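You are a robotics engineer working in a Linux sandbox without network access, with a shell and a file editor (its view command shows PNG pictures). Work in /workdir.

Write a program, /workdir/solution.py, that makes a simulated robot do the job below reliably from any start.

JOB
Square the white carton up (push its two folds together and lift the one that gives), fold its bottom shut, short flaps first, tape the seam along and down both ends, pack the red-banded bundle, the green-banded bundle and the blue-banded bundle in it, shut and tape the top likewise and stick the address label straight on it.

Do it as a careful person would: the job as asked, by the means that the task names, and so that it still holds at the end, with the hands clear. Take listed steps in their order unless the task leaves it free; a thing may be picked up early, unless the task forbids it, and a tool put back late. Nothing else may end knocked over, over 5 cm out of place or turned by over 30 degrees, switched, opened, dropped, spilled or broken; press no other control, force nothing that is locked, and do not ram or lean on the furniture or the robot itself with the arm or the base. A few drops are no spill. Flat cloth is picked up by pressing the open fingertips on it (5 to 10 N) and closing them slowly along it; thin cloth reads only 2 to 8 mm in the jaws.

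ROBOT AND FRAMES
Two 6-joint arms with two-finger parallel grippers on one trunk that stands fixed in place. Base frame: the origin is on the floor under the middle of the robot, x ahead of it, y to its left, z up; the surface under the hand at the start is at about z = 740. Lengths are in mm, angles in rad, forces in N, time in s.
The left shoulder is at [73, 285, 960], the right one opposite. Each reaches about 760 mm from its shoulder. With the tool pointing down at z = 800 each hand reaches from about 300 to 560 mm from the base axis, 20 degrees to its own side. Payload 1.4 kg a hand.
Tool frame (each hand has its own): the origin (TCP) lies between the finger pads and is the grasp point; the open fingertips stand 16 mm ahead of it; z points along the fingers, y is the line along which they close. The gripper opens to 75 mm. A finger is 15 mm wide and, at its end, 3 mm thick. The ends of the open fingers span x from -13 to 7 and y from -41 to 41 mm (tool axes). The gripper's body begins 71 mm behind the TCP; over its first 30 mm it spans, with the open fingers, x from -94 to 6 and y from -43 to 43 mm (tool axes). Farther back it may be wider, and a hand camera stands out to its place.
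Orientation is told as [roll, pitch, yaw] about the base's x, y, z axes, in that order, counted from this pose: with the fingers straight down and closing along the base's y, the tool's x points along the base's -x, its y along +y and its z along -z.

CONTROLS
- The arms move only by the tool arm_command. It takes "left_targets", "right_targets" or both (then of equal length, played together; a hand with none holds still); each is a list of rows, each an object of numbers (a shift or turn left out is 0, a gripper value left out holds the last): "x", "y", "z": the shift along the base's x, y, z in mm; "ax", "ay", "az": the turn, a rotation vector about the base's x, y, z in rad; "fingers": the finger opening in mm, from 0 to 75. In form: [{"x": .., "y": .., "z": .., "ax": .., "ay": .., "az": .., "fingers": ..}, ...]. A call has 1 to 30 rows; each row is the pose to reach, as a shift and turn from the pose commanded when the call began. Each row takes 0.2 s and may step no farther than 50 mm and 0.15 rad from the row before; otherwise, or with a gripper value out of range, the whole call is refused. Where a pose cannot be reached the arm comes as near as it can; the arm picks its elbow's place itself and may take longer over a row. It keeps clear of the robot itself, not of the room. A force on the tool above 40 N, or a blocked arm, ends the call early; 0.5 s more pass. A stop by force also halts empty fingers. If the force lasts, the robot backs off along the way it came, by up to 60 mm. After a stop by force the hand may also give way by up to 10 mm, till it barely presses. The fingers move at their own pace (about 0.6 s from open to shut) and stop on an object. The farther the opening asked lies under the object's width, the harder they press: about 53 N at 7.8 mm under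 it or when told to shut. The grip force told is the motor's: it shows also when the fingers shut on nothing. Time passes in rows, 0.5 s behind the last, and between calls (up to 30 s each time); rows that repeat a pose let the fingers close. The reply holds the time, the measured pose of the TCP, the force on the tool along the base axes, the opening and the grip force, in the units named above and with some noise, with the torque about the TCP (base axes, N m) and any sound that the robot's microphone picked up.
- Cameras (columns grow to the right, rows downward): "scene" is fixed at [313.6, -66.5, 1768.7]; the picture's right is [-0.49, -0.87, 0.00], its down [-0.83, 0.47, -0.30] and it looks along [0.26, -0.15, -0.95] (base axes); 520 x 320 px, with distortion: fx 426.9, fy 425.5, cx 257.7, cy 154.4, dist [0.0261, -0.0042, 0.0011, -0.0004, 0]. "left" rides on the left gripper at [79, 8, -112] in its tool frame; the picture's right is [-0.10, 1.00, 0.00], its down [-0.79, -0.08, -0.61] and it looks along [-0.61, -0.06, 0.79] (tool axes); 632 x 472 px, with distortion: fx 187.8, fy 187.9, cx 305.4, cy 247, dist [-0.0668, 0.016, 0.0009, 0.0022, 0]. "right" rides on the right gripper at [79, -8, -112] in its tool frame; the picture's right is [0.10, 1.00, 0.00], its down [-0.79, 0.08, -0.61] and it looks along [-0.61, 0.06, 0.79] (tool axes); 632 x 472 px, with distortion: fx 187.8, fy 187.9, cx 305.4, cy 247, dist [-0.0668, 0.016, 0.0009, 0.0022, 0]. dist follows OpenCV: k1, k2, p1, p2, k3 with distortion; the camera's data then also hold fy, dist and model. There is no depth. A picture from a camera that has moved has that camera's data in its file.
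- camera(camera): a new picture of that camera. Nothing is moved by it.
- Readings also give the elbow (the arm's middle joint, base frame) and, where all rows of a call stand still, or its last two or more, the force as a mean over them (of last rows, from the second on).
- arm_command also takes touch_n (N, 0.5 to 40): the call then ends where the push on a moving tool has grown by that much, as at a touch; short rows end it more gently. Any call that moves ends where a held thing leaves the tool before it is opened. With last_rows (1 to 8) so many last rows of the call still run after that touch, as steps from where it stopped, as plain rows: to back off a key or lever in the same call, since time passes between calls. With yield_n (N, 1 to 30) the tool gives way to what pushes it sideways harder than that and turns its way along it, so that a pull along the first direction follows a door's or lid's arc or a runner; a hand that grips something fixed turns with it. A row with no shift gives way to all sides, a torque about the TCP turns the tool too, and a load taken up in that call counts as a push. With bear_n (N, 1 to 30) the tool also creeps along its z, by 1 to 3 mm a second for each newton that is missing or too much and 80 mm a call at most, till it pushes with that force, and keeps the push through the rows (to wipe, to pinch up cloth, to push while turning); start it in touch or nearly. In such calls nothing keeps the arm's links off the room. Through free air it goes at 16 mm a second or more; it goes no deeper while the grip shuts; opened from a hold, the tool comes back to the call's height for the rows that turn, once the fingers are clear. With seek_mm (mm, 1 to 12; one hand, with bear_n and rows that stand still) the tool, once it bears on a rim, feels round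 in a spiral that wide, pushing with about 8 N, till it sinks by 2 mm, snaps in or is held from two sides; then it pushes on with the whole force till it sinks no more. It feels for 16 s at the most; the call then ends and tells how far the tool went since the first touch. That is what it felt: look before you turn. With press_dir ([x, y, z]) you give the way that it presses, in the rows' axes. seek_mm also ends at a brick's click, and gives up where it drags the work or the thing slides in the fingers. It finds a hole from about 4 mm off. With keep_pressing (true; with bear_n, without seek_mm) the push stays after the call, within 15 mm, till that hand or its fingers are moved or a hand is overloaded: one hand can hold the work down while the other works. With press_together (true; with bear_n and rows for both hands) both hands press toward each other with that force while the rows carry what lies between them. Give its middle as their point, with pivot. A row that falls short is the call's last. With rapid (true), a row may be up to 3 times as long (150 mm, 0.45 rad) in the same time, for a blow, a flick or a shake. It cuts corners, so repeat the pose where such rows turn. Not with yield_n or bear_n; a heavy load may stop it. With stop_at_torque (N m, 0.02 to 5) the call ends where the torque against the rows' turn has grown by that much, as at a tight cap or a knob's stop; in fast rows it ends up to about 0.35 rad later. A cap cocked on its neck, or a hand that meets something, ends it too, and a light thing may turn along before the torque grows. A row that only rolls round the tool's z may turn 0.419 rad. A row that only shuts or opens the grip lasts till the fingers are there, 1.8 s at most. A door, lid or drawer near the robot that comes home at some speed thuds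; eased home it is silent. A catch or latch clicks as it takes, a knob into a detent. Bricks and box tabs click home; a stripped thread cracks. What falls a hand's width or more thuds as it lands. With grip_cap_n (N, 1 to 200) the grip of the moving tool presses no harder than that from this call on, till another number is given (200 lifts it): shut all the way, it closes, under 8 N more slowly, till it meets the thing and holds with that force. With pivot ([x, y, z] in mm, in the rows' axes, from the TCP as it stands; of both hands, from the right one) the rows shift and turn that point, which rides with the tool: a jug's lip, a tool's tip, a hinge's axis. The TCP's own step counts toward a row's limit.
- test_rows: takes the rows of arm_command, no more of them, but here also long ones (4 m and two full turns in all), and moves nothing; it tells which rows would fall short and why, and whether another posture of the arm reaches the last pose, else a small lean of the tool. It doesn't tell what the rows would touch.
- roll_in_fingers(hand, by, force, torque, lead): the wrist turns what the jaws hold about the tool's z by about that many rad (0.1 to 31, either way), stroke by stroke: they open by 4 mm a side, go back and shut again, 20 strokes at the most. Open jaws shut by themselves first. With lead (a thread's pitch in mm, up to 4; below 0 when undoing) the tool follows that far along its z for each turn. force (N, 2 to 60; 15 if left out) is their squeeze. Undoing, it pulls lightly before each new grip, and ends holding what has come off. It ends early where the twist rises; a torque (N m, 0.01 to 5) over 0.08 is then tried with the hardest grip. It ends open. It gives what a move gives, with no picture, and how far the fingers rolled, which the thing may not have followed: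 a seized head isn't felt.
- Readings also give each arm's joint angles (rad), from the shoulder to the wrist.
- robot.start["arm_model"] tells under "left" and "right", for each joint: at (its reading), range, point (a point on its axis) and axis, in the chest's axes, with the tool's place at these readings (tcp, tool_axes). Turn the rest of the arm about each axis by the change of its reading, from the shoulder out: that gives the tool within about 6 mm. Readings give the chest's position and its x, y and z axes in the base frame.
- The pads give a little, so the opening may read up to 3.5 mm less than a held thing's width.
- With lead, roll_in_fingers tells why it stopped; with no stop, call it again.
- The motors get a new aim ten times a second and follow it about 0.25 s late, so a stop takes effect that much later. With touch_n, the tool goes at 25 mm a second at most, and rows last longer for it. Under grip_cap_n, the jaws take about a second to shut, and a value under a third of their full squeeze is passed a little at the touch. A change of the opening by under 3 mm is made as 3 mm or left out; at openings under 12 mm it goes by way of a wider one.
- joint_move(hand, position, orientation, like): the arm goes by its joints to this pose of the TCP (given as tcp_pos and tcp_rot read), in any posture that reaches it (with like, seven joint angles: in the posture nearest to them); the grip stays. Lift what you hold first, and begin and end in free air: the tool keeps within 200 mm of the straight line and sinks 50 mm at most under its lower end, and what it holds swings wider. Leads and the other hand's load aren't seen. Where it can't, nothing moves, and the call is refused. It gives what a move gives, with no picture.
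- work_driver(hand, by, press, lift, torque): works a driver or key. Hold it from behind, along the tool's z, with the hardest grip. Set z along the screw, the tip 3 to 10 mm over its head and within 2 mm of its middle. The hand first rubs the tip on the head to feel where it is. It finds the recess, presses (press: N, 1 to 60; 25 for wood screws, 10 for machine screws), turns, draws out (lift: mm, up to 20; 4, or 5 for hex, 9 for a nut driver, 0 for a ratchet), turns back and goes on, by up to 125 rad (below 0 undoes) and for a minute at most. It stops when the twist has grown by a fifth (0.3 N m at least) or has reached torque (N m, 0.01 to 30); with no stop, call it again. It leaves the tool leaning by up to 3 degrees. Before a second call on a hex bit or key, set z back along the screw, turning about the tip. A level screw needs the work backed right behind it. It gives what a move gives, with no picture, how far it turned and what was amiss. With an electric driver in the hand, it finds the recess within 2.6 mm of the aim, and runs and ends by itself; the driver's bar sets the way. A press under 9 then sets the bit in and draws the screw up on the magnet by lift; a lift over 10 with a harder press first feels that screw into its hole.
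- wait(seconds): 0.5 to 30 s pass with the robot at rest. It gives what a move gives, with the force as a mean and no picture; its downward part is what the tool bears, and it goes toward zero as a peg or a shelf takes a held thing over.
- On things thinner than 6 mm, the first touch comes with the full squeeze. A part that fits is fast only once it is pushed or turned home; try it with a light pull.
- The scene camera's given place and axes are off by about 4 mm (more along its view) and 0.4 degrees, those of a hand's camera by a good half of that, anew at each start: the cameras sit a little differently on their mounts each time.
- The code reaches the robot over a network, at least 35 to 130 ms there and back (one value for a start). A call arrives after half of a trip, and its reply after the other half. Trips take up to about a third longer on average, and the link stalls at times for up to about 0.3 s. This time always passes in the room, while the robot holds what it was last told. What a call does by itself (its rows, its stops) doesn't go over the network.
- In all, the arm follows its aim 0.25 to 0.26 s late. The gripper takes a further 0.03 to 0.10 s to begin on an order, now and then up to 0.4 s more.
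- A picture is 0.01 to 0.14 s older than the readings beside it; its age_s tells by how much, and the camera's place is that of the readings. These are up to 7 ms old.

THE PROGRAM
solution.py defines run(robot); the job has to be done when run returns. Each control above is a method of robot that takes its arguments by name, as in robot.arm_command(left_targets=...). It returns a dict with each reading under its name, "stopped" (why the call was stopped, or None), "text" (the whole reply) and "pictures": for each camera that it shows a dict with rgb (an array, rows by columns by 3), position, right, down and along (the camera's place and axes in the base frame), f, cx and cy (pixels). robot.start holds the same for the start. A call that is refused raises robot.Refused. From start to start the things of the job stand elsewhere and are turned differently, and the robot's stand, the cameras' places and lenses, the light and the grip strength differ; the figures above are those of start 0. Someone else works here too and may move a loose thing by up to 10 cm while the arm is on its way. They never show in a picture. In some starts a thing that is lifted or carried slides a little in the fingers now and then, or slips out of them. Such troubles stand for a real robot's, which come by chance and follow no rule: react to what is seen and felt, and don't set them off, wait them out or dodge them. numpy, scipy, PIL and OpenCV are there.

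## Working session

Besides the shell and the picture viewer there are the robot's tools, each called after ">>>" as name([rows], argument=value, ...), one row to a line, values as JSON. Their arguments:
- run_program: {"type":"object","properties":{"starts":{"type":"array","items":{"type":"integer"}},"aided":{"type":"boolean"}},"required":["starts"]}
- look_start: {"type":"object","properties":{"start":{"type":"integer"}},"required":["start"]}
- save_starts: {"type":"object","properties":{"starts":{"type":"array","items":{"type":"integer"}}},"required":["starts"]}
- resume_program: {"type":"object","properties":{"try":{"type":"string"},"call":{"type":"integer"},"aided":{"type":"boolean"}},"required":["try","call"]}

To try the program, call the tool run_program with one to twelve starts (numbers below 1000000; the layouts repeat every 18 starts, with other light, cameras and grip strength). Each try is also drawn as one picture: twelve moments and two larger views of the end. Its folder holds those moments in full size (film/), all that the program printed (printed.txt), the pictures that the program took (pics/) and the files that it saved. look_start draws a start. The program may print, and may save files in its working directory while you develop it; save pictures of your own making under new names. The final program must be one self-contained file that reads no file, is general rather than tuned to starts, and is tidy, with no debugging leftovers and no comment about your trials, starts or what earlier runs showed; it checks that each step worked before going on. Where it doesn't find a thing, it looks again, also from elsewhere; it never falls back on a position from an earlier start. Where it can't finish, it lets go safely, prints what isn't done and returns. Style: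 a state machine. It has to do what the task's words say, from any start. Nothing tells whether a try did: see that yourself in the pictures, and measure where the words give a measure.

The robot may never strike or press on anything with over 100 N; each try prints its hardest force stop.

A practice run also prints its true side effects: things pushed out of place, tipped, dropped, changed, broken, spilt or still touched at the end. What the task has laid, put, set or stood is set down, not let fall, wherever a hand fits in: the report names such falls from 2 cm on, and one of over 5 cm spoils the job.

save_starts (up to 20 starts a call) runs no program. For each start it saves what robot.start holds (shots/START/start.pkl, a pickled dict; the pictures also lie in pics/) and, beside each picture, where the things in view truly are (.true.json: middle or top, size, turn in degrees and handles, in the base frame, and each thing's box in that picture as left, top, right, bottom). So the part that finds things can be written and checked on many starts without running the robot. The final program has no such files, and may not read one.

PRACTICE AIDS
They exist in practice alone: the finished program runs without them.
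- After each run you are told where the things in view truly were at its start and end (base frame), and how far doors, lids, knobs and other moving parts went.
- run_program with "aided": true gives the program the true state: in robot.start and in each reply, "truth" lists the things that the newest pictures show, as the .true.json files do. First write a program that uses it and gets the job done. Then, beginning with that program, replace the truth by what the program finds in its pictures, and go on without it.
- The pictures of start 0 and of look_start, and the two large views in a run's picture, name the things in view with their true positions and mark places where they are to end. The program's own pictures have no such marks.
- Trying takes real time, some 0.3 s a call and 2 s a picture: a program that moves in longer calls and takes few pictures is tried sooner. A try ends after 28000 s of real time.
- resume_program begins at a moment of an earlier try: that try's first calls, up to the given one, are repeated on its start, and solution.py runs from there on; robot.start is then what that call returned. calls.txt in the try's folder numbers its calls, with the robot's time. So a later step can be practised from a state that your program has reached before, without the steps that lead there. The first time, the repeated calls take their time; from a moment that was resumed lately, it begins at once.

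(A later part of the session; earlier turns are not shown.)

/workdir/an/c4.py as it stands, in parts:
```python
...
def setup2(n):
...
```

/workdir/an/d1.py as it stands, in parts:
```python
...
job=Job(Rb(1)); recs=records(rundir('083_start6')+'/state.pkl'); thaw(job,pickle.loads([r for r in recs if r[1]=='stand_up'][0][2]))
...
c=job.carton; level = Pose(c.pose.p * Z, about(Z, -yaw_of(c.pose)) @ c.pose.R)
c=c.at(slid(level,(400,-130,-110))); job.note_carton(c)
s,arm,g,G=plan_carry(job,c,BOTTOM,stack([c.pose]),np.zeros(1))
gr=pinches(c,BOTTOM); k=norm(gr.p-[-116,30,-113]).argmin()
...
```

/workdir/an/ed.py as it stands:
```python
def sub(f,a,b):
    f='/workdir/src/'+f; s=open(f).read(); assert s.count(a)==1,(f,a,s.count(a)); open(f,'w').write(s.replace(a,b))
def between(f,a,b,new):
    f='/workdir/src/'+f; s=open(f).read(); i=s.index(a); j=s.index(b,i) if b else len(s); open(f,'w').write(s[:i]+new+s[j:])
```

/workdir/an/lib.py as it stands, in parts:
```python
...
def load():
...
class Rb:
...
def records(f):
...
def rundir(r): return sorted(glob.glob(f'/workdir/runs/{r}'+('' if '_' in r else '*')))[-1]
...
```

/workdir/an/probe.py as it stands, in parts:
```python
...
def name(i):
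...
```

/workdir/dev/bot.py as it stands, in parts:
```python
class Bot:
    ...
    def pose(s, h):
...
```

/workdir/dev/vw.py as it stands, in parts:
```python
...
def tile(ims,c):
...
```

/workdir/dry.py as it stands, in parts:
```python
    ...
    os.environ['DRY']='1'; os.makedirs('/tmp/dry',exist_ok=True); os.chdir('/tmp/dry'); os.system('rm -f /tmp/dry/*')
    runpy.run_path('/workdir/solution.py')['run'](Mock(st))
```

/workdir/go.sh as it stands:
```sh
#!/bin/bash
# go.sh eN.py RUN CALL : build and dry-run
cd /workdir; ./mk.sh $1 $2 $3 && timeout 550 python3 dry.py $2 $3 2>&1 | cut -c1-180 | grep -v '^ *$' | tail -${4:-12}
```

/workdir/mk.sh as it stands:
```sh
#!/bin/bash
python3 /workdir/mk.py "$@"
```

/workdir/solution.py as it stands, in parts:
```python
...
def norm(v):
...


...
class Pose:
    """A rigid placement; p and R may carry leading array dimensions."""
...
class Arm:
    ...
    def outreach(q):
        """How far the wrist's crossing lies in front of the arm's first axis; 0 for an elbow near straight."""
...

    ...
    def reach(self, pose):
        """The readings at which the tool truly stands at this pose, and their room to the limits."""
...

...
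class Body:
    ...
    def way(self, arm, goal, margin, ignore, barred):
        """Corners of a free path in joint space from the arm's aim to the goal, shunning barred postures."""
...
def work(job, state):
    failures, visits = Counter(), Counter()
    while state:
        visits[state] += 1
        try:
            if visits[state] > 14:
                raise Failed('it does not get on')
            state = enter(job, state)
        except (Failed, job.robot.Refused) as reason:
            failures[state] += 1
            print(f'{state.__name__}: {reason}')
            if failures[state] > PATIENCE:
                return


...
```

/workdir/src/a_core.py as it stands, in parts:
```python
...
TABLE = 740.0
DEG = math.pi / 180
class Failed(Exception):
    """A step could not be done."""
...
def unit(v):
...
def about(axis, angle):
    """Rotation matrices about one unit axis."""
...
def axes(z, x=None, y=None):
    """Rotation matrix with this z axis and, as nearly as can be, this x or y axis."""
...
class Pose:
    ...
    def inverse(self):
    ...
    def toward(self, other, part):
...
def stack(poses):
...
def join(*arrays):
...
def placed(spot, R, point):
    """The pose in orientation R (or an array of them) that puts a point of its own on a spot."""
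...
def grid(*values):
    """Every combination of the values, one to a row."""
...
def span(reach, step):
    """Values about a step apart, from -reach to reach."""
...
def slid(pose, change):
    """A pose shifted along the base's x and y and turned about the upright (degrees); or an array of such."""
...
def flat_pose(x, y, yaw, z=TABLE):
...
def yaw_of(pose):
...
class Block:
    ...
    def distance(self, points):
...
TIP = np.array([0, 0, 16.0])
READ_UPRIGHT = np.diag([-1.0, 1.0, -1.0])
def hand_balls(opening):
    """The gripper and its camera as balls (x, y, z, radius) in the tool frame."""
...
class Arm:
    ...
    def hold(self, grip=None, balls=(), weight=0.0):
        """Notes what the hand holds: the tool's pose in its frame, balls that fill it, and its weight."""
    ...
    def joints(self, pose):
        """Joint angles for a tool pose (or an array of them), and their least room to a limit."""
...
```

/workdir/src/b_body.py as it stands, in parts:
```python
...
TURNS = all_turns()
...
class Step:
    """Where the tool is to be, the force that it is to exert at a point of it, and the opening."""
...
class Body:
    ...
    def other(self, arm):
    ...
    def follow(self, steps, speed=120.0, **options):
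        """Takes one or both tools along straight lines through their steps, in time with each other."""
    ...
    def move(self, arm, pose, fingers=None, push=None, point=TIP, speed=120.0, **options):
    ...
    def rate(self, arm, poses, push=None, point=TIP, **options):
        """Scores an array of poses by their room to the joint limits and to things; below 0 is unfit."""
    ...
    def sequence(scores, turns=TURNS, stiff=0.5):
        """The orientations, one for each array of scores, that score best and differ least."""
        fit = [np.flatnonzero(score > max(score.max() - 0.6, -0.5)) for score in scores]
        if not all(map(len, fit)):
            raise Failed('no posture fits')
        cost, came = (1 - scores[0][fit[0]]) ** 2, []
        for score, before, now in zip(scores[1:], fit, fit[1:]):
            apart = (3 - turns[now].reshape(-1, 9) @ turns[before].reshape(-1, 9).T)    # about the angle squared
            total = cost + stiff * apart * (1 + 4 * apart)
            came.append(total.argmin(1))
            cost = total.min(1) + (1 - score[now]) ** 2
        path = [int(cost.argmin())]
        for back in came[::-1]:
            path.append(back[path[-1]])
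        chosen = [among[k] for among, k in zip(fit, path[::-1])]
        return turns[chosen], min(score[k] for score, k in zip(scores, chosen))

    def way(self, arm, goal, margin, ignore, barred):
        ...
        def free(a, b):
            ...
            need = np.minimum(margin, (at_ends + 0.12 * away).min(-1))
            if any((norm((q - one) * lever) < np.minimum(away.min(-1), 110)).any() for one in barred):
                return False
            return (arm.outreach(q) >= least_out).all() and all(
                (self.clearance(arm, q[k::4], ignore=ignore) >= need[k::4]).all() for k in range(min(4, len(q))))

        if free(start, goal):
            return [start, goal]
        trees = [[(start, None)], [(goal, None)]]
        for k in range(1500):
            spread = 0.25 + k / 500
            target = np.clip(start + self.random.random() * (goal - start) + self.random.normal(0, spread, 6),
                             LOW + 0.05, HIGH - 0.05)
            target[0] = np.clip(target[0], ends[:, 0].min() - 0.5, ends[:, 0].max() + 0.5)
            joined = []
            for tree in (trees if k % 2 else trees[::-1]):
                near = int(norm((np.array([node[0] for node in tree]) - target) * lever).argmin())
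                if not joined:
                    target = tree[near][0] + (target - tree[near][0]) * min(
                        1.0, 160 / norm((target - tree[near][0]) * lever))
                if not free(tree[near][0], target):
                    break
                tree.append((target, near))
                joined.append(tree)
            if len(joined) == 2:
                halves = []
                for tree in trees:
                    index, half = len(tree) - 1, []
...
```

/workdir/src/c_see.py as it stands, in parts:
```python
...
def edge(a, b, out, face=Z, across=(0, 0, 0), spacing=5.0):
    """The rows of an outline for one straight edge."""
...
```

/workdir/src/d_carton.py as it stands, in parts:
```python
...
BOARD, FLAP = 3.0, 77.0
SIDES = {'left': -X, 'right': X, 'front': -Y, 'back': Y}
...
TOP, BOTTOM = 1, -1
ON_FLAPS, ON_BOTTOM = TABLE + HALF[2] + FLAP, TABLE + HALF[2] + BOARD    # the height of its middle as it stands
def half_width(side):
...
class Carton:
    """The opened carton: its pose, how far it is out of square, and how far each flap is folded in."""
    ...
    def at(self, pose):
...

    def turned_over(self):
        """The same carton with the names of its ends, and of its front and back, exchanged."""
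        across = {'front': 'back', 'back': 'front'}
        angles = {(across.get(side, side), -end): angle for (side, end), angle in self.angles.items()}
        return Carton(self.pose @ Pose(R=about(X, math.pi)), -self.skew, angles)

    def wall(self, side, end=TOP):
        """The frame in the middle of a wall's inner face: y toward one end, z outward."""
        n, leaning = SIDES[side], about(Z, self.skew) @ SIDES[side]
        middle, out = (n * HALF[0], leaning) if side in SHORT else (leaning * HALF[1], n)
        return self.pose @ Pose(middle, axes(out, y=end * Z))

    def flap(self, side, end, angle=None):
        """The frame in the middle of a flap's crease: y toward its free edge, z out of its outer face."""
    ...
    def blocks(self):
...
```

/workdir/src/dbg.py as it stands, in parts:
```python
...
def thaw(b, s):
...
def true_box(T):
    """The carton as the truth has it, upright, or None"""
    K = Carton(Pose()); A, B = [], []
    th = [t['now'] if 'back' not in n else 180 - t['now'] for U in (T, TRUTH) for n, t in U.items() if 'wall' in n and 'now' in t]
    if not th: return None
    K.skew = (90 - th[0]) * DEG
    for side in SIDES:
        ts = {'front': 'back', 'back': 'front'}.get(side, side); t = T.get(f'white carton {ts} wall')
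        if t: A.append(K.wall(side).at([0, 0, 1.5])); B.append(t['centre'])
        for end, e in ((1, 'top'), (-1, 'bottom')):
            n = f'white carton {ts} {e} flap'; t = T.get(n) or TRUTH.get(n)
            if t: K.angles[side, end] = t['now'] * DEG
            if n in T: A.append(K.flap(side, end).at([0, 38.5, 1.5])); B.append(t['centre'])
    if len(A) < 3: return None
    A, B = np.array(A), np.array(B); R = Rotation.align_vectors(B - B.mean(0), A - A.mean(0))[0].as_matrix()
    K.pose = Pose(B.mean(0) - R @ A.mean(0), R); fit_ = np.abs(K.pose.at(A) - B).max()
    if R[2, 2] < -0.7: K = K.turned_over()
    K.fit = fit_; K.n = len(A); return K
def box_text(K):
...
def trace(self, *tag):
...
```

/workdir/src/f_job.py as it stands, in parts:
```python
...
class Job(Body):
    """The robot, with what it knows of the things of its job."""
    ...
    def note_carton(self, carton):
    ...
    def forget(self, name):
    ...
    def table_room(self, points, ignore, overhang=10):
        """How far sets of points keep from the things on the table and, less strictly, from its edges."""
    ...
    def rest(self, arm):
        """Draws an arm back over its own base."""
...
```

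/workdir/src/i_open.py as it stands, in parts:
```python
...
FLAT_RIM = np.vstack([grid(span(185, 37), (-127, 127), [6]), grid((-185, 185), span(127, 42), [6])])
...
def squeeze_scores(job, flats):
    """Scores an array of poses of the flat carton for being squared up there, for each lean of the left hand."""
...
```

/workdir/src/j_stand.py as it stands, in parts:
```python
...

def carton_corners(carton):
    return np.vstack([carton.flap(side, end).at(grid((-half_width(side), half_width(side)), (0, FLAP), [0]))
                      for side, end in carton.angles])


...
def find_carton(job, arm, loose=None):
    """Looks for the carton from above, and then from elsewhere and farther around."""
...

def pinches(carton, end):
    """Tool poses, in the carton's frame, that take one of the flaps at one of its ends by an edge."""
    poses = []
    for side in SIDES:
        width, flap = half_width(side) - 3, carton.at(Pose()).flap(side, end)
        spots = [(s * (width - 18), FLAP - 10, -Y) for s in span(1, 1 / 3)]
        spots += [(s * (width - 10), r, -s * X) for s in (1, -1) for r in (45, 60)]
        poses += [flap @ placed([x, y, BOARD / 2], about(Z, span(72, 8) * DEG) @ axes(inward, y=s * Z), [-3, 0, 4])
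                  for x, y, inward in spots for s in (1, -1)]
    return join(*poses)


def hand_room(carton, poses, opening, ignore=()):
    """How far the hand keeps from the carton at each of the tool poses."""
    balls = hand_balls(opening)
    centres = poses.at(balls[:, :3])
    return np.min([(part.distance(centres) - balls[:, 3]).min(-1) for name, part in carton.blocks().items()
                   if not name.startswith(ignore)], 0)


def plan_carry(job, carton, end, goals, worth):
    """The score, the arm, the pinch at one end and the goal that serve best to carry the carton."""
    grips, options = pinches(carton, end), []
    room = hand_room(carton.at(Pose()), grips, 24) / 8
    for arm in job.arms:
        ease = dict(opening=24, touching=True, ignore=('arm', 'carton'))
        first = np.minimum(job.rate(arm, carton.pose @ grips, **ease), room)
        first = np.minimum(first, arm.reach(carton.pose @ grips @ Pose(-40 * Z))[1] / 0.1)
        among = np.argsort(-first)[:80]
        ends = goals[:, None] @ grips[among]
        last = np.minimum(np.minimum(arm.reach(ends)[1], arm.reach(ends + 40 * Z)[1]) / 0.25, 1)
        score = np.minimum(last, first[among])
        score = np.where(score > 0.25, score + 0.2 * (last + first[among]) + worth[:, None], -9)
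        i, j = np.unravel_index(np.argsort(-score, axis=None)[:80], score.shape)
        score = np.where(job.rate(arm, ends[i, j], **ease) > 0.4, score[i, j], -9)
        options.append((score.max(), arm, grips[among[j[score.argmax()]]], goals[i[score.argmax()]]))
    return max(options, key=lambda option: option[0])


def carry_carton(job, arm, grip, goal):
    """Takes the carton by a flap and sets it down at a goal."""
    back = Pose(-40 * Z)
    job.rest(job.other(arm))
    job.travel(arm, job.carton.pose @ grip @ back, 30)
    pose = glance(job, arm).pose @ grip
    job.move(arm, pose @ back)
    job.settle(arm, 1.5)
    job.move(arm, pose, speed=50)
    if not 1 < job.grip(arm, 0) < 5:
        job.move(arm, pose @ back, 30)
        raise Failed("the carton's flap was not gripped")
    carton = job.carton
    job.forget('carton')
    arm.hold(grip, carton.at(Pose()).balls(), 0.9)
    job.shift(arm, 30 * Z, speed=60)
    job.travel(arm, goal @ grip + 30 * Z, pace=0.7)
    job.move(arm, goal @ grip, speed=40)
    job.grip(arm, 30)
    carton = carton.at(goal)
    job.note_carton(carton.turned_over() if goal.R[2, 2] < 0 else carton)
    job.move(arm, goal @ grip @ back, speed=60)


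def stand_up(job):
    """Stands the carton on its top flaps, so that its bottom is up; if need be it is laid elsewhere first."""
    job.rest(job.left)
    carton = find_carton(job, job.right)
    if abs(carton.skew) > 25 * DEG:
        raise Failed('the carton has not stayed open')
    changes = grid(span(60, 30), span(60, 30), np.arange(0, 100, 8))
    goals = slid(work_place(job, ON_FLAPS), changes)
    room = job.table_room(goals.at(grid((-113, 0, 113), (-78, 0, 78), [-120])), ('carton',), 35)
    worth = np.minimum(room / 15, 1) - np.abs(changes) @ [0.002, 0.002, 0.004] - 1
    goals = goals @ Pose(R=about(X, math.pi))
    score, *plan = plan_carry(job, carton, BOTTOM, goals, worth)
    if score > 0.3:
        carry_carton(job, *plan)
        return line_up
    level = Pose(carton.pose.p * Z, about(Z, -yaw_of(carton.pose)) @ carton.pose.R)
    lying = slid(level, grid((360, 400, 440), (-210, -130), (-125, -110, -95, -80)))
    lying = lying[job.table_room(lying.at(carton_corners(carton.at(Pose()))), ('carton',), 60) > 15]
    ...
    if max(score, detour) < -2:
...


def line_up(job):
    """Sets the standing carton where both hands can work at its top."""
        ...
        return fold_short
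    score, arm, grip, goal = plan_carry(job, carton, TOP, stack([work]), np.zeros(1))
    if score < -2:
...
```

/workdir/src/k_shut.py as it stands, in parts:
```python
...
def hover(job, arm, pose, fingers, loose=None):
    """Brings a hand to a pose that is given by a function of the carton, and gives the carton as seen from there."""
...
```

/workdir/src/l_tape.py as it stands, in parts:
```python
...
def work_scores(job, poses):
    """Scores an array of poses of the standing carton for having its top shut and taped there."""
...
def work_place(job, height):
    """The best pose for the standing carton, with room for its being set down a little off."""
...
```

```bash
cd /workdir; cat >> an/d1.py <<'EOF'
g=gr[np.argsort(norm(gr.p-[-116,30,-113]))[1]]
for k in np.argsort(norm(gr.p-[-116,30,-113]))[:4]:
    g=gr[k]; arm=job.right
    try: print(len(job.way(arm,arm.reach(c.pose@g@Pose(-40*Z))[0],18,(),[])), arm.outreach(arm.reach(c.pose@g@Pose(-40*Z))[0]))
    except Failed as e: print(e)
print(job.left.q, job.right.q)
EOF
python3 an/d1.py | tail -5; ./mk.sh e2.py 083_start6 153; cat > /tmp/t.py <<'EOF'
import re
s=open('/workdir/solution.py').read().replace("print(f'{state.__name__}: {reason}')","import traceback; traceback.print_exc(); return")
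open('/workdir/solution.py','w').write(s)
EOF
python3 /tmp/t.py; python3 dry.py 083_start6 153 2>&1 | grep -A12 Traceback | cut -c1-150
```

```text
no free way for the right arm
no free way for the right arm
no free way for the right arm
13 365.6327419285418
[0.34 0.49 2.   0.4  0.86 0.34] [-0.48  0.11  2.11  1.2   0.98  1.11]
state of call (153, 'stand_up')
Traceback (most recent call last):
  File "/workdir/solution.py", line 1899, in work
    state = enter(job, state)
  File "/workdir/solution.py", line 2010, in enter
    return None if state.__name__ in UNTIL else state(job)
                                                ~~~~~^^^^^
  File "/workdir/solution.py", line 1679, in stand_up
    carry_carton(job, *(first if detour > score + 0.3 else plan))
    ~~~~~~~~~~~~^^^^^^^^^^^^^^^^^^^^^^^^^^^^^^^^^^^^^^^^^^^^^^^^^
  File "/workdir/solution.py", line 1637, in carry_carton
    job.travel(arm, job.carton.pose @ grip @ back, 30)
    ~~~~~~~~~~^^^^^^^^^^^^^^^^^^^^^^^^^^^^^^^^^^^^^^^^
  File "/workdir/solution.py", line 598, in travel
```

```bash
cd /workdir; cat > /tmp/ed1.py <<'EOF'
exec(open('/workdir/an/ed.py').read())
sub('b_body.py','''        trees = [[(start, None)], [(goal, None)]]
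''','''        trees = [[(start, None)], [(goal, None)]]
        for tree, end in zip(trees, ends):
            tool = arm.tool(end)
            for retreat in (Z, -tool.R[:, 2], unit(Z - tool.R[:, 2] + 1e-6)):
                parent = 0
                for q, room in zip(*arm.joints(stack([tool + far * retreat for far in (40, 80, 130)]))):
                    if room < 0 or not free(tree[parent][0], q):
                        break
                    tree.append((q, parent))
                    parent = len(tree) - 1
''')
sub('b_body.py','''                        1.0, 160 / norm(''','''                        1.0, self.random.uniform(40, 200) / norm(''')
sub('j_stand.py','''        first = np.minimum(first, arm.reach(carton.pose @ grips @ Pose(-40 * Z))[1] / 0.1)
''','''        first = np.minimum(first, 1.3 * job.rate(arm, carton.pose @ grips @ Pose(-40 * Z), **ease))
''')
sub('j_stand.py',"    if score > 0.3:\n","    if score > 0:\n")
EOF
python3 /tmp/ed1.py; time python3 an/d1.py | tail -5;  time ./go.sh e2.py 083_start6 153 400 | grep -v '^   \[' | grep -v '(-9.0' | cut -c1-150 | tail -50
```

```text
no free way for the right arm
11 365.78182230238
no free way for the right arm
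8 365.6327419285418
[0.34 0.49 2.   0.4  0.86 0.34] [-0.48  0.11  2.11  1.2   0.98  1.11]
state of call (153, 'stand_up')
[153] -> stand_up t=272 real=0
   locate_carton (156, 'r', '(-3 8 -0 y0.5 s-1 0 0 0 -0)', 1.0, '[ 321. -165.  817.] yaw -95 [-0. -1.  0.] th 80 L0 R-0 F0 B0')
   plan_carry (1.08, 'left', array([-111.,   -5., -113.]), array([ 408., -215.,  868.]), -28)
   plan_carry (-8.96, 'left', array([  7., -76., 116.]), array([ 360., -130.,  817.]), -80)
stand_up: the carton cannot be stood up
[156] -> stand_up t=272 real=4
   locate_carton (158, 'r', '(-3 8 -0 y0.5 s-1 0 0 0 -0)', 1.0, '[ 321. -165.  817.] yaw -95 [-0. -1.  0.] th 80 L0 R-0 F0 B0')
   plan_carry (1.08, 'left', array([-111.,   -5., -113.]), array([ 408., -215.,  868.]), -28)
   plan_carry (-8.96, 'left', array([  7., -76., 116.]), array([ 360., -130.,  817.]), -80)
stand_up: the carton cannot be stood up
end 158
real	0m10.922s
user	0m11.039s
sys	0m0.081s

real	0m7.949s
user	0m8.281s
sys	0m0.088s
```

```bash
cd /workdir; cat > an/d1.py <<'EOF'
exec(open('/workdir/an/lib.py').read()); exec(load())
job=Job(Rb(1)); recs=records(rundir('083_start6')+'/state.pkl'); thaw(job,pickle.loads([r for r in recs if r[1]=='stand_up'][0][2]))
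for a in job.arms: a.__dict__.setdefault('held',0.0)
c=job.carton; level = Pose(c.pose.p * Z, about(Z, -yaw_of(c.pose)) @ c.pose.R)
ease = dict(opening=24, touching=True, ignore=('arm', 'carton'))
lying = slid(level, grid((360, 400, 440), (-210, -130), (-125, -110, -95, -80)))
print(np.c_[lying.p[:,:2],[yaw_of(p)/DEG for p in lying],job.table_room(lying.at(carton_corners(c.at(Pose()))), ('carton',), 60)].round().tolist())
print(job.label.p, yaw_of(job.label)/DEG)
for end in (TOP,BOTTOM):
  gr=pinches(c,end); room=hand_room(c.at(Pose()),gr,24)/8
  for arm in job.arms:
    f=np.minimum(job.rate(arm,c.pose@gr,**ease),room); f=np.minimum(f,1.3*job.rate(arm,c.pose@gr@Pose(-40*Z),**ease))
    out=[]
    for G in ((440,-210,-80),(440,-130,-80),(400,-130,-110),(400,-210,-125)):
        l=job.rate(arm,slid(level,G)@gr,**ease); out.append(round(float(np.minimum(f,l).max()),2))
    print(end,arm.name,(f>0.3).sum(),(f>0.9).sum(),out)
EOF
python3 an/d1.py
```

```text
[[360.0, -210.0, -125.0, 28.0], [360.0, -210.0, -110.0, 6.0], [360.0, -210.0, -95.0, 38.0], [360.0, -210.0, -80.0, 84.0], [360.0, -130.0, -125.0, 9.0], [360.0, -130.0, -110.0, 41.0], [360.0, -130.0, -95.0, 32.0], [360.0, -130.0, -80.0, 36.0], [400.0, -210.0, -125.0, -0.0], [400.0, -210.0, -110.0, -3.0], [400.0, -210.0, -95.0, 10.0], [400.0, -210.0, -80.0, 56.0], [400.0, -130.0, -125.0, -3.0], [400.0, -130.0, -110.0, 22.0], [400.0, -130.0, -95.0, 60.0], [400.0, -130.0, -80.0, 37.0], [440.0, -210.0, -125.0, -3.0], [440.0, -210.0, -110.0, -3.0], [440.0, -210.0, -95.0, -3.0], [440.0, -210.0, -80.0, 27.0], [440.0, -130.0, -125.0, -3.0], [440.0, -130.0, -110.0, -3.0], [440.0, -130.0, -95.0, 38.0], [440.0, -130.0, -80.0, 9.0]]
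[ 586.54 -111.22  815.  ] -135.18771933900877
1 left 2 0 [-0.11, -0.44, -0.64, -0.64]
1 right 2 0 [-0.34, -0.62, 0.69, 0.6]
-1 left 0 0 [-0.39, -0.11, -0.11, -0.34]
-1 right 0 0 [-0.11, -0.11, -0.11, -0.11]
```

```bash
cd /workdir; cat > an/d2.py <<'EOF'
exec(open('/workdir/an/c4.py').read())
job=setup2(6); job.forget('bundle'); job.forget('carton'); job.forget('leaflet'); job.forget('label')
goals=slid(Pose(ON_FLAPS*Z),grid((330,380,430),(-260,-180,-100,-20),np.arange(-180,180,12)))@Pose(R=about(X,math.pi)); worth=np.zeros(len(goals.p))
for yaw in [int(a) for a in sys.argv[1:]]:
    print('yaw',yaw)
    for x in (300,340,380,420):
        out=''
        for y in (-240,-170,-100):
            c=Carton(flat_pose(x,y,yaw*DEG,817)@Pose(R=about(X,-math.pi/2)),5*DEG)
            s,a,g,G=plan_carry(job,c,BOTTOM,goals,worth)
            out+=f' | {s:4.1f} {a.name[0]} {g.p[0]:4.0f} {g.p[1]:3.0f} {yaw_of(G)/DEG:4.0f}' if s>-2 else ' | '+' '*20
        print(x,out)
EOF
(python3 an/d2.py -155 -140 -125 -110 -95 > /tmp/o1 & python3 an/d2.py -80 -65 -50 -35 > /tmp/o2; wait); cat /tmp/o1 /tmp/o2
```

```text
yaw -155
300  |  1.4 r -114  31   72 |  1.4 r -113  13  156 |  1.0 r -113  13  168
340  |  1.4 r -109 -23  144 |  1.4 r -111  -5  168 |  1.0 l -112   1  -24
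380  |  1.4 l  -28 -76  -48 |  1.4 r -113  13 -180 |  1.0 l -112   1  -24
420  |  1.4 l  -58 -76  -24 |  1.3 l  -22 -76   12 |  1.3 r  110  13  168
yaw -140
300  |  1.4 r -111  -5 -168 |  1.4 r -109 -23 -180 |  1.4 r -113  13  120
340  |  1.4 r -109 -23  108 |  1.4 r -113  13   72 |  1.4 r -111  -5  144
380  |  1.4 r -113  13  156 |  1.4 r -109 -23   72 |  1.4 r -111  -5 -180
420  |  1.4 l  -58 -76  -72 |  1.4 r -114  31  132 |  1.0 l -112   1  -24
yaw -125
300  |                      |                      |                     
340  |  1.4 r -109 -23  132 |  1.4 r -109 -23  132 |  1.4 r -109 -23  132
380  |  1.4 r -111  -5  132 |  1.4 r -114  31   96 |  1.4 r -114  31   60
420  |  1.4 r -113  13   72 |  1.4 r -113  13  156 |  1.4 r -113  13   84
yaw -110
300  |                      |                      |                     
340  |                      |                      |                     
380  |  1.4 r -111  -5  168 |  1.4 r -111  -5  168 |  1.4 r -111  -5  168
420  |  1.4 r -113  13   60 |  1.4 r -111  -5   72 |  1.4 r -110 -23  144
yaw -95
300  |                      |                      |                     
340  |                      |                      |                     
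380  |  0.5 l -111  -5   96 |  0.5 l -111  -5   96 |  0.5 r -111  -5  168
420  |                      |  0.7 r -108 -41  168 |  1.4 r -109 -23  168
yaw -80
300  |                      |                      |                     
340  |                      |                      |                     
380  |                      |                      |                     
420  |  0.7 l -113  13  -36 |  0.7 l -113  13  -36 |  0.7 l -113  13  -36
yaw -65
300  |                      |                      |                     
340  |  0.5 r  110  13  168 |                      |                     
380  |  1.2 r  115 -41  168 |                      |  0.7 r   41 -76  168
420  |  1.3 r  111   1 -156 |  0.7 r  111   1 -156 |                     
yaw -50
300  |  1.1 r  113 -23   96 |  0.9 r  109  31  168 |                     
340  |  1.4 r  113 -23  168 |  1.4 r  110  13  108 |  0.5 r  100 -76 -120
380  |  1.4 r  113 -23  144 |  1.3 r  111   1 -156 |  1.3 r  111   1 -156
420  |  1.4 r  110  13  168 |  1.3 r  111   1 -156 |  1.3 r  111   1 -156
yaw -35
300  |  1.4 r  112  -5 -156 |  1.4 r  115 -40   96 |  1.4 r  113 -23  132
340  |  1.4 r  113 -23  108 |  1.4 r  109  31   72 |  1.3 r  115 -41  132
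380  |  1.4 r  113 -23  120 |  1.4 r  112  -5   72 |  1.3 r  111   1 -156
420  |  1.4 r  115 -40   60 |  1.4 r  110  13  168 |  1.3 r  111   1 -156
```

```bash
cd /workdir; cat > /tmp/ed1.py <<'EOF'
exec(open('/workdir/an/ed.py').read())
between('d_carton.py','    def turned_over(self):','    def wall(','''    def righted(self):
        """The standing carton with its sides and ends renamed, so that its top is up and its left is to the left."""
        carton = self
        for axis, wrong in ((X, self.pose.R[2, 2] < 0), (Z, self.pose.R[1, 0] > 0)):
            if wrong:
                R = about(axis, math.pi)
                names = {side: max(SIDES, key=lambda other: SIDES[other] @ R @ SIDES[side]) for side in SIDES}
                angles = {(names[side], end * round(R[2, 2])): angle for (side, end), angle in carton.angles.items()}
                carton = Carton(carton.pose @ Pose(R=R), carton.skew * R[2, 2], angles)
        return carton

''')
sub('j_stand.py','''    carton = carton.at(goal)
    job.note_carton(carton.turned_over() if goal.R[2, 2] < 0 else carton)
''','''    job.note_carton(carton.at(goal).righted() if abs(goal.R[2, 2]) > 0.5 else carton.at(goal))
''')
between('j_stand.py','def stand_up(job):','def line_up','''def plan_standing(job, carton):
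    """The carry that stands the lying carton on its top flaps, or else one that lays it where this can be done."""
    changes = grid(span(60, 30), span(60, 30), np.arange(-48, 100, 12))
    goals = slid(work_place(job, ON_FLAPS), changes)
    room = job.table_room(goals.at(grid((-113, 0, 113), (-78, 0, 78), [-120])), ('carton',), 35)
    worth = np.tile(np.minimum(room / 15, 1) - np.abs(changes) @ [0.002, 0.002, 0.003] - 1, 2)
    goals = join(*(goals @ Pose(R=about(axis, math.pi)) for axis in (X, Y)))
    plans = [plan_carry(job, carton, BOTTOM, goals, worth)]
    if plans[0][0] < 0.2:
        level = Pose(carton.pose.p * Z, about(Z, -yaw_of(carton.pose)) @ carton.pose.R)
        lying = slid(level, grid((345, 385, 425), (-200, -120), (-140, -125, -110, -95)))
        lying = lying[job.table_room(lying.at(carton_corners(carton.at(Pose()))), ('carton',), 60) > 12]
        later = np.array([plan_carry(job, carton.at(pose), BOTTOM, goals, worth)[0] for pose in lying])
        plans += [plan_carry(job, carton, end, lying, later - 1.5) for end in (TOP, BOTTOM) if len(later)]
    return max(plans, key=lambda plan: plan[0])


def stand_up(job):
    """Stands the carton up with its bottom on top."""
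    job.rest(job.left)
    carton = find_carton(job, job.right)
    if abs(carton.skew) > 25 * DEG:
        raise Failed('the carton has not stayed open')
    score, arm, grip, goal = plan_standing(job, carton)
    if score < -3:
        raise Failed('the carton cannot be stood up')
    carry_carton(job, arm, grip, goal)
    return line_up if abs(goal.R[2, 2]) > 0.5 else stand_up


''')
sub('j_stand.py',"plan_carry(job, carton, TOP, stack([work]), np.zeros(1))","plan_carry(job, carton, TOP, stack([work, slid(work, (0, 0, 180))]), np.zeros(2))")
sub('dbg.py',"    if R[2, 2] < -0.7: K = K.turned_over()\n","    if abs(R[2, 2]) > 0.7: K = K.righted()\n")
EOF
python3 /tmp/ed1.py; cat > an/d3.py <<'EOF'
exec(open('/workdir/an/c4.py').read())
def D(P): return '(%.0f %.0f %.0f)'%(*P.p[:2],yaw_of(P)/DEG)
for n in [int(a) for a in sys.argv[1:]]:
    job=setup2(n); job.forget('bundle'); t=time.time()
    xs, ys, yaws = range(290, 501, 15), range(-380, -139, 15), range(-120, -74, 5)
    goals = slid(Pose(TABLE * Z), grid(xs, ys, yaws))
    score = np.minimum(squeeze_scores(job, goals).max(0), job.table_room(goals.at(FLAT_RIM), ('carton',), 110) / 25)
    score = uniform_filter(np.clip(score, -0.3, 1).reshape(len(xs), len(ys), -1), 3, mode='constant').ravel()
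    flat=goals[(norm(goals.p - job.flat.p) / 1000 - score).argmin()]
    job.forget('carton'); c=Carton(flat @ Pose([-66, 0, 77], about(X, -math.pi / 2)), 5 * DEG); job.note_carton(c)
    out=f'{n} flat {D(flat)} {score.max():.2f} lying {D(c.pose)} work {D(work_place(job,ON_FLAPS))}'
    for k in range(3):
        s,a,g,G=plan_standing(job,c); out+=f' | {s:.1f} {a.name[0]} {D(G)}'+('S' if abs(G.R[2,2])>.5 else 'L')
        if s<-3 or abs(G.R[2,2])>.5: break
        c=c.at(G); job.note_carton(c)
    if s>-3:
        c=c.at(G).righted(); job.note_carton(c); work=work_place(job,ON_FLAPS); w=work_scores(job,stack([c.pose,work]))
        s,a,g,G=plan_carry(job, c, TOP, stack([work, slid(work, (0, 0, 180))]), np.zeros(2)); out+=f' | w {w.round(1)} {s:.1f} {a.name[0]}'
    print(out, round(time.time()-t))
EOF
(python3 an/d3.py 0 1 2 3 4 5 6 7 8 > /tmp/o1 & python3 an/d3.py 9 10 11 12 13 14 15 16 17 > /tmp/o2; wait); cat /tmp/o1 /tmp/o2
```

```text
0 flat (395 -275 -100) 0.93 lying (406 -210 -100) work (464 -185 -84) | 1.1 r (464 -185 96)S | w [1. 1.] 1.4 l 4
1 flat (440 -185 -90) 0.95 lying (440 -119 -90) work (478 -125 -84) | -9.0 l (418 -185 -132)S 6
2 flat (395 -230 -95) 0.98 lying (401 -164 -95) work (408 -185 -92) | 0.7 r (408 -185 88)S | w [1. 1.] 1.4 l 4
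3 flat (335 -260 -95) 1.00 lying (341 -194 -95) work (408 -185 -92) | -9.0 l (348 -245 -140)S 9
4 flat (365 -260 -95) 1.00 lying (371 -194 -95) work (408 -185 -92) | -9.0 l (348 -245 -140)S 7
5 flat (335 -155 -85) 0.31 lying (329 -89 -85) work (422 -155 -92) | -9.0 l (362 -215 -140)S 8
6 flat (320 -230 -95) 0.97 lying (326 -164 -95) work (408 -215 -92) | 0.9 r (345 -200 -140)L | 1.4 r (408 -215 88)S | w [1. 1.] 1.4 l 10
7 flat (410 -170 -85) 0.99 lying (404 -104 -85) work (450 -140 -88) | 0.5 l (450 -140 68)S | w [-13.9   1. ] 1.4 l 5
8 flat (305 -230 -95) 0.61 lying (311 -164 -95) work (394 -215 -92) | 0.9 r (425 -120 -140)L | 1.4 r (394 -215 88)S | w [1. 1.] 1.4 l 11
9 flat (365 -185 -90) 0.76 lying (365 -119 -90) work (450 -140 -88) | -9.0 l (390 -200 -136)S 8
10 flat (365 -245 -90) 1.00 lying (365 -179 -90) work (422 -170 -92) | -9.0 l (362 -230 -140)S 6
11 flat (365 -170 -85) 1.00 lying (359 -104 -85) work (450 -140 -88) | -9.0 l (390 -200 -136)S 10
12 flat (410 -200 -90) 0.98 lying (410 -134 -90) work (408 -185 -92) | 0.7 l (408 -185 52)S | w [-34.2   1. ] 1.4 l 5
13 flat (320 -245 -100) 0.57 lying (331 -180 -100) work (408 -185 -92) | 0.9 r (425 -120 -140)L | 1.4 r (408 -185 88)S | w [1. 1.] 1.4 l 9
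14 flat (320 -230 -95) 0.97 lying (326 -164 -95) work (408 -185 -92) | 0.9 r (385 -200 -140)L | 1.4 r (408 -185 88)S | w [1. 1.] 1.4 l 9
15 flat (335 -275 -90) 1.00 lying (335 -209 -90) work (408 -185 -92) | -9.0 l (348 -245 -140)S 8
16 flat (350 -275 -95) 1.00 lying (356 -209 -95) work (408 -185 -92) | -9.0 l (348 -245 -140)S 10
17 flat (380 -290 -100) 0.86 lying (391 -225 -100) work (464 -185 -84) | 0.7 r (464 -185 96)S | w [1. 1.] 1.4 l 4
```

```bash
cd /workdir; cat old/x/x_flip.py; grep -l "flip(" old/e/*.py | tail -3
```

```text
def ridge(scores):
    """One column for each row, next to the last row's, such that the scores stay high; and the lowest of them."""
    cost, came, columns = 0.0, [], np.arange(scores.shape[1])
    moves = np.abs(columns[:, None] - columns)
    for row in scores:
        total = cost + np.where(moves > 1, 1e9, 0.02 * moves)
        came.append(total.argmin(1))
        cost = total.min(1) + (1 - row) ** 4
    path = [int(cost.argmin())]
    for back in came[:0:-1]:
        path.append(back[path[-1]])
    return path[::-1], scores[np.arange(len(path)), path[::-1]].min()
def flip(b, K, goal, squeeze=6.0, height=12.0):
    L, R = b.left, b.right; sx = np.sign(K.pose.R[1, 0]); spot = height * Z; corners = np.array([(0, y, z) for y in (-78, 78) for z in (-54, 128)]) - spot
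    def path(way):
        start, end, out = K.pose @ Pose(spot), goal @ Pose(spot, about(X, -way * math.pi)), []
        for part in np.r_[0, np.linspace(0, 1, 13), 1]:
            P = start.toward(end, part) @ Pose(R=about(X, way * part * math.pi)); P.p[2] = TABLE - (corners @ P.R[2]).min(); out.append(P)
        for k in range(1, 14): out[k] = out[k] + (22 if k < 13 else 15) * Z
        return stack(out)
    drop(b, K); opts = []; leans = np.arange(-30, 31, 7.5) * DEG
    for way in (1, -1):
        P = path(way)
        for r in range(0, 360, 15):
            turns = about(X, r * DEG) @ axes(-sx * X, y=Y) @ about(Y, leans); G = Pose((sx * (113 + 9 * np.abs(np.sin(leans))))[:, None] * X - turns @ (TIP - 3 * X), turns)
            scores = b.rate(L, P[:, None] @ G, opening=40, ignore=('arm',)) - np.abs(leans) / 3
            if scores.max(1).min() > -0.3: chosen, worst = ridge(scores); opts.append((worst, way, r, G[chosen], leans[chosen]))
    score, way, r, G, lean = max(opts, key=lambda o: o[0]); lean = np.round(lean / DEG); P = path(way); ts = sx * P.R[:, :, 0]; ends = P.p - 115 * ts
    sr = np.min([b.fitness(R, e, opening=0, ignore=('arm',)) for e in ends[[0, 4, 7, 10, 14]]], 0) - 2 * np.clip(0.85 - TURNS[:, :, 2] @ ts[7], 0, None)
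    sr -= np.clip(10 - hand_room(Carton(Pose(ends[0] + 117 * ts[0], P.R[0])), Pose(ends[0] - TURNS @ TIP - 10 * ts[0], TURNS), 0), 0, None) / 10
    T = TURNS[sr.argmax()]; print('flip', round(score, 2), way, r, lean, round(sr.max(), 2), T[:, 2], T[:, 0]); put(b, K)
    if DRY: drop(b, K); [why(b, L, P[k] @ G[k], opening=40) for k in (0, 4, 7, 10, 14)]; put(b, K)
    def step(k, F, gap=0): return {L: Step(P[k] @ G[k] + gap * ts[k], -F * ts[k], 40), R: Step(Pose(ends[k] - gap * ts[k] - T @ TIP, T), F * ts[k], 0)}
    def go(*steps, speed=70): b.follow({a: [s[a] for s in steps] for a in b.arms}, speed); F = show_box(b).pose; brief(b, L, F); brief(b, R, F)
    for a in (R, L): b.travel(a, step(0, 0, 20)[a].pose, step(0, 0)[a].fingers); b.settle(a)
    go(step(0, 0, 2), speed=40); go(step(0, 3), speed=40); go(step(0, squeeze), speed=40); go(step(1, squeeze))
    for k in range(2, 14, 2): go(step(k, squeeze), step(k + 1, squeeze))
    go(step(14, squeeze), speed=40); go(step(14, 0), speed=40); go(step(14, 0, 30))
    if DRY: K = K.at(goal); put(b, K); return K
    return show_box(b, 'done')
old/e/e56.py
```

```bash
cd /workdir; cat > /tmp/ed1.py <<'EOF'
exec(open('/workdir/an/ed.py').read())
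between('j_stand.py','def pinches(carton','def line_up','''def hand_room(carton, poses, opening, ignore=()):
    """How far the hand keeps from the carton at each of the tool poses."""
    balls = hand_balls(opening)
    centres = poses.at(balls[:, :3])
    return np.min([(part.distance(centres) - balls[:, 3]).min(-1) for name, part in carton.blocks().items()
                   if not name.startswith(ignore)], 0)


def rolling_path(carton, goal, angle):
    """The carton's poses as it is lifted, rolled about its length by an angle, and set down at a goal."""
    corners, end = carton_corners(carton.at(Pose())), goal @ Pose(R=about(X, -angle))
    parts = np.r_[0, np.linspace(0, 1, round(abs(angle) / (15 * DEG)) + 1), 1]
    poses = stack([carton.pose.toward(end, part) @ Pose(R=about(X, part * angle)) for part in parts])
    lift = np.r_[0, np.full(len(parts) - 2, 20), 0]
    return poses + (TABLE + lift - poses.at(corners)[..., 2].min(-1))[:, None] * Z


def plan_roll(job, carton, goal, angle):
    """The score of a roll, the carton's path, and the poses of both tools along it.

    The spread left fingertips bear on the left wall and turn it; the right ones serve as a pivot.
    """
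    path, height = rolling_path(carton, goal, angle), 12 * carton.taped
    own, ease = carton.at(Pose()), dict(ignore=('arm', 'carton'))
    leans, options = span(30, 7.5) * DEG, []
    for roll in np.arange(0, 360, 15) * DEG:
        turns = about(Z, roll) @ READ_UPRIGHT @ about(Y, leans)
        grips = own.wall('left') @ placed([0, height, BOARD] + 9 * np.abs(np.sin(leans))[:, None] * Z, turns, TIP - 3 * X)
        scores = job.rate(job.left, path[:, None] @ grips, opening=SPREAD, **ease) - np.abs(leans) / 3
        if scores.max(1).min() > 0:
            chosen, score = job.sequence(scores, grips.R, 2.0)
            options.append((score, path @ grips[chosen]))
    if not options:
        return -9, path, None
    score, left = max(options, key=lambda option: option[0])
    along = path.R[len(path.p) // 2, :, 0]
    turns = TURNS[TURNS[:, :, 2] @ along < -0.75]
    right = placed((path @ own.wall('right')).at([0, height, BOARD + 2])[:, None], turns, TIP)
    right = Pose(right.p, np.broadcast_to(turns, right.p.shape + (3,)))
    scores = np.minimum(job.rate(job.right, right, opening=0, **ease),
                        hand_room(own, Pose(10 * X) @ path.inverse()[:, None] @ right, 0) / 8).min(0)
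    best = (scores - 2 * np.maximum(0.87 + turns[:, :, 2] @ along, 0)).argmax()
    room = min((thing.distance(path.at(own.balls()[:, :3])).min() for name, thing in job.things.items()
                if not name.startswith('carton')))
    return min(score, scores[best], room / 25), path, {job.left: left, job.right: right[:, best]}


def roll_carton(job, goals, angles):
    """Takes the carton between both hands, rolls it over about its length and sets it down at one of the goals."""
    plans = [plan_roll(job, job.carton, goal, angle) for goal in goals for angle in angles]
    score, path, tools = max(plans, key=lambda plan: plan[0])
    job.trace('roll', [round(plan[0], 2) for plan in plans])
    if score < 0.1:
        raise Failed('the hands cannot turn the carton over here')


def pinches(carton):
    """Tool poses, in the carton's frame, that take one of its top flaps by the free edge."""
    turns = np.concatenate([about(Z, span(45, 9) * DEG) @ axes(-Y, y=s * Z) for s in (1, -1)])
    return join(*(carton.at(Pose()).flap(side, TOP) @ placed([x, FLAP - 10, BOARD / 2], turns, [-3, 0, 4])
                  for side in SIDES for x in span(half_width(side) - 25, 25)))


def shift_carton(job, goal):
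    """Takes the standing carton by a top flap and sets it down at a goal."""
    carton, back, options = job.carton, Pose(-40 * Z), []
    grips = pinches(carton)
    for arm in job.arms:
        scores = job.rate(arm, stack([carton.pose, goal])[:, None] @ grips, opening=24, touching=True,
                          ignore=('arm', 'carton')).min(0)
        scores = np.minimum(scores, arm.reach(stack([carton.pose, goal])[:, None] @ grips @ back)[1].min(0) / 0.15)
        scores = np.minimum(scores, hand_room(carton.at(Pose()), grips, 24) / 8) - norm(grips.p[:, :2]) / 400
        options.append((scores.max(), arm, grips[scores.argmax()]))
    score, arm, grip = max(options, key=lambda option: option[0])
    if score < -0.1:
        raise Failed('the carton cannot be set in place')
    job.rest(job.other(arm))
    carton = hover(job, arm, lambda seen: seen.pose @ grip @ back, 30)
    job.move(arm, carton.pose @ grip, speed=50)
    if not 1 < job.grip(arm, 0) < 5:
        job.move(arm, carton.pose @ grip @ back, 30)
        raise Failed("the carton's flap was not gripped")
    arm.hold(grip, carton.at(Pose()).balls(), 0.9)
    poses = [carton.pose.toward(goal + (carton.pose.p - goal.p) * Z, part) @ grip for part in np.linspace(0, 1, 5)]
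    job.follow({arm: [Step(pose + 18 * Z) for pose in poses] + [Step(poses[-1], -Z)]}, 60)
    job.grip(arm, 30)
    job.note_carton(job.carton.at(goal))
    job.move(arm, poses[-1] @ back, speed=60)


def stand_up(job):
    """Stands the carton on its top flaps, so that its bottom is up."""
    job.rest(job.left)
    if abs(find_carton(job, job.right).skew) > 25 * DEG:
        raise Failed('the carton has not stayed open')
    roll_carton(job, [work_place(job, ON_FLAPS) @ Pose(R=about(X, math.pi))], [-math.pi / 2])
    return line_up


''')
between('j_stand.py',"    score, arm, grip, goal = plan_carry(job, carton, TOP",None,"    shift_carton(job, work)\n    return line_up\n")
sub('b_body.py','''        """The orientations, one for each array of scores, that score best and differ least."""''','''        """The numbers of the orientations, one for each array of scores, that score best and differ least."""''')
sub('b_body.py',"        return turns[chosen], min(","        return chosen, min(")
sub('j_stand.py','def carton_corners','SPREAD = 40.0\n\n\ndef carton_corners')
EOF
python3 /tmp/ed1.py; grep -n "sequence(\|fitness(" src/*.py; cat > an/d3.py <<'EOF'
exec(open('/workdir/an/c4.py').read())
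def D(P): return '(%.0f %.0f %.0f)'%(*P.p[:2],yaw_of(P)/DEG)
for n in [int(a) for a in sys.argv[1:]]:
    job=setup2(n); job.forget('bundle'); t=time.time()
    xs, ys, yaws = range(290, 501, 15), range(-380, -139, 15), range(-120, -74, 5)
    goals = slid(Pose(TABLE * Z), grid(xs, ys, yaws))
    score = np.minimum(squeeze_scores(job, goals).max(0), job.table_room(goals.at(FLAT_RIM), ('carton',), 110) / 25)
    score = uniform_filter(np.clip(score, -0.3, 1).reshape(len(xs), len(ys), -1), 3, mode='constant').ravel()
    flat=goals[(norm(goals.p - job.flat.p) / 1000 - score).argmin()]
    job.forget('carton'); c=Carton(flat @ Pose([-66, 0, 77], about(X, -math.pi / 2)), 5 * DEG); job.note_carton(c)
    w1,w2=work_place(job,ON_FLAPS),work_place(job,ON_BOTTOM)
    out=f'{n} lying {D(c.pose)} work {D(w1)} {D(w2)}'
    s,p,T=plan_roll(job,c,w1@Pose(R=about(X,math.pi)),-math.pi/2); out+=f' | stand {s:.2f}'
    if T: out+=f' {T[job.right].R[0,:,2].round(2)}'
    c=Carton(w1,0,{(s,TOP):math.pi/2 for s in SIDES}).at(w1@Pose(R=about(X,0))); 
    c=Carton(w1@Pose(R=about(X,math.pi)),0,{(s,BOTTOM):math.pi/2 for s in SIDES})
    for a in (math.pi,-math.pi):
        s,p,T=plan_roll(job,c,w2,a); out+=f' | flip {s:.2f}'
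    print(out, round(time.time()-t))
EOF
(python3 an/d3.py 0 1 2 3 4 5 6 7 8 > /tmp/o1 & python3 an/d3.py 9 10 11 12 13 14 15 16 17 > /tmp/o2; wait); cat /tmp/o1 /tmp/o2
```

```text
src/b_body.py:195:    def fitness(self, arm, spot, turns=TURNS, point=TIP, **options):
src/b_body.py:200:    def sequence(scores, turns=TURNS, stiff=0.5):
src/j_stand.py:72:            chosen, score = job.sequence(scores, grips.R, 2.0)
0 lying (406 -210 -100) work (464 -185 -84) (478 -185 -84) | stand 0.96 [ 0.45  0.86 -0.24] | flip 0.74 | flip 0.80 5
1 lying (440 -119 -90) work (478 -125 -84) (506 -140 -80) | stand 0.96 [ 0.13  0.94 -0.31] | flip 0.74 | flip 0.58 5
2 lying (401 -164 -95) work (408 -185 -92) (436 -200 -92) | stand 0.96 [ 0.45  0.86 -0.24] | flip 0.74 | flip 0.54 5
3 lying (341 -194 -95) work (408 -185 -92) (450 -200 -88) | stand 0.91 [ 0.31  0.84 -0.45] | flip 0.03 | flip 0.53 5
4 lying (371 -194 -95) work (408 -185 -92) (450 -200 -88) | stand 0.96 [ 0.45  0.86 -0.24] | flip 0.74 | flip 0.53 5
5 lying (329 -89 -85) work (422 -155 -92) (436 -170 -92) | stand 0.89 [ 0.    0.85 -0.52] | flip -0.07 | flip 0.50 5
6 lying (326 -164 -95) work (408 -215 -92) (422 -215 -92) | stand 0.91 [ 0.31  0.84 -0.45] | flip -0.58 | flip 0.80 5
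7 lying (404 -104 -85) work (450 -140 -88) (506 -140 -80) | stand 0.91 [ 0.13  0.94 -0.31] | flip 0.74 | flip 0.52 5
8 lying (311 -164 -95) work (394 -215 -92) (422 -215 -92) | stand 0.91 [ 0.31  0.84 -0.45] | flip 0.23 | flip 0.60 5
9 lying (365 -119 -90) work (450 -140 -88) (506 -140 -80) | stand 0.91 [ 0.13  0.94 -0.31] | flip 0.74 | flip 0.52 5
10 lying (365 -179 -90) work (422 -170 -92) (436 -170 -92) | stand 0.91 [ 0.45  0.86 -0.24] | flip 0.74 | flip 0.59 5
11 lying (359 -104 -85) work (450 -140 -88) (506 -140 -80) | stand 0.89 [ 0.13  0.94 -0.31] | flip 0.74 | flip 0.52 5
12 lying (410 -134 -90) work (408 -185 -92) (450 -200 -88) | stand 0.94 [ 0.45  0.86 -0.24] | flip 0.74 | flip 0.53 5
13 lying (331 -180 -100) work (408 -185 -92) (450 -200 -88) | stand 0.95 [ 0.31  0.84 -0.45] | flip 0.74 | flip 0.53 5
14 lying (326 -164 -95) work (408 -185 -92) (436 -200 -92) | stand 0.89 [ 0.31  0.84 -0.45] | flip -0.64 | flip 0.12 5
15 lying (335 -209 -90) work (408 -185 -92) (450 -200 -88) | stand 0.91 [ 0.45  0.86 -0.24] | flip -0.16 | flip 0.53 5
16 lying (356 -209 -95) work (408 -185 -92) (450 -200 -88) | stand 0.93 [ 0.45  0.86 -0.24] | flip 0.74 | flip 0.53 5
17 lying (391 -225 -100) work (464 -185 -84) (478 -185 -84) | stand 0.96 [ 0.45  0.86 -0.24] | flip 0.74 | flip 0.80 5
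```

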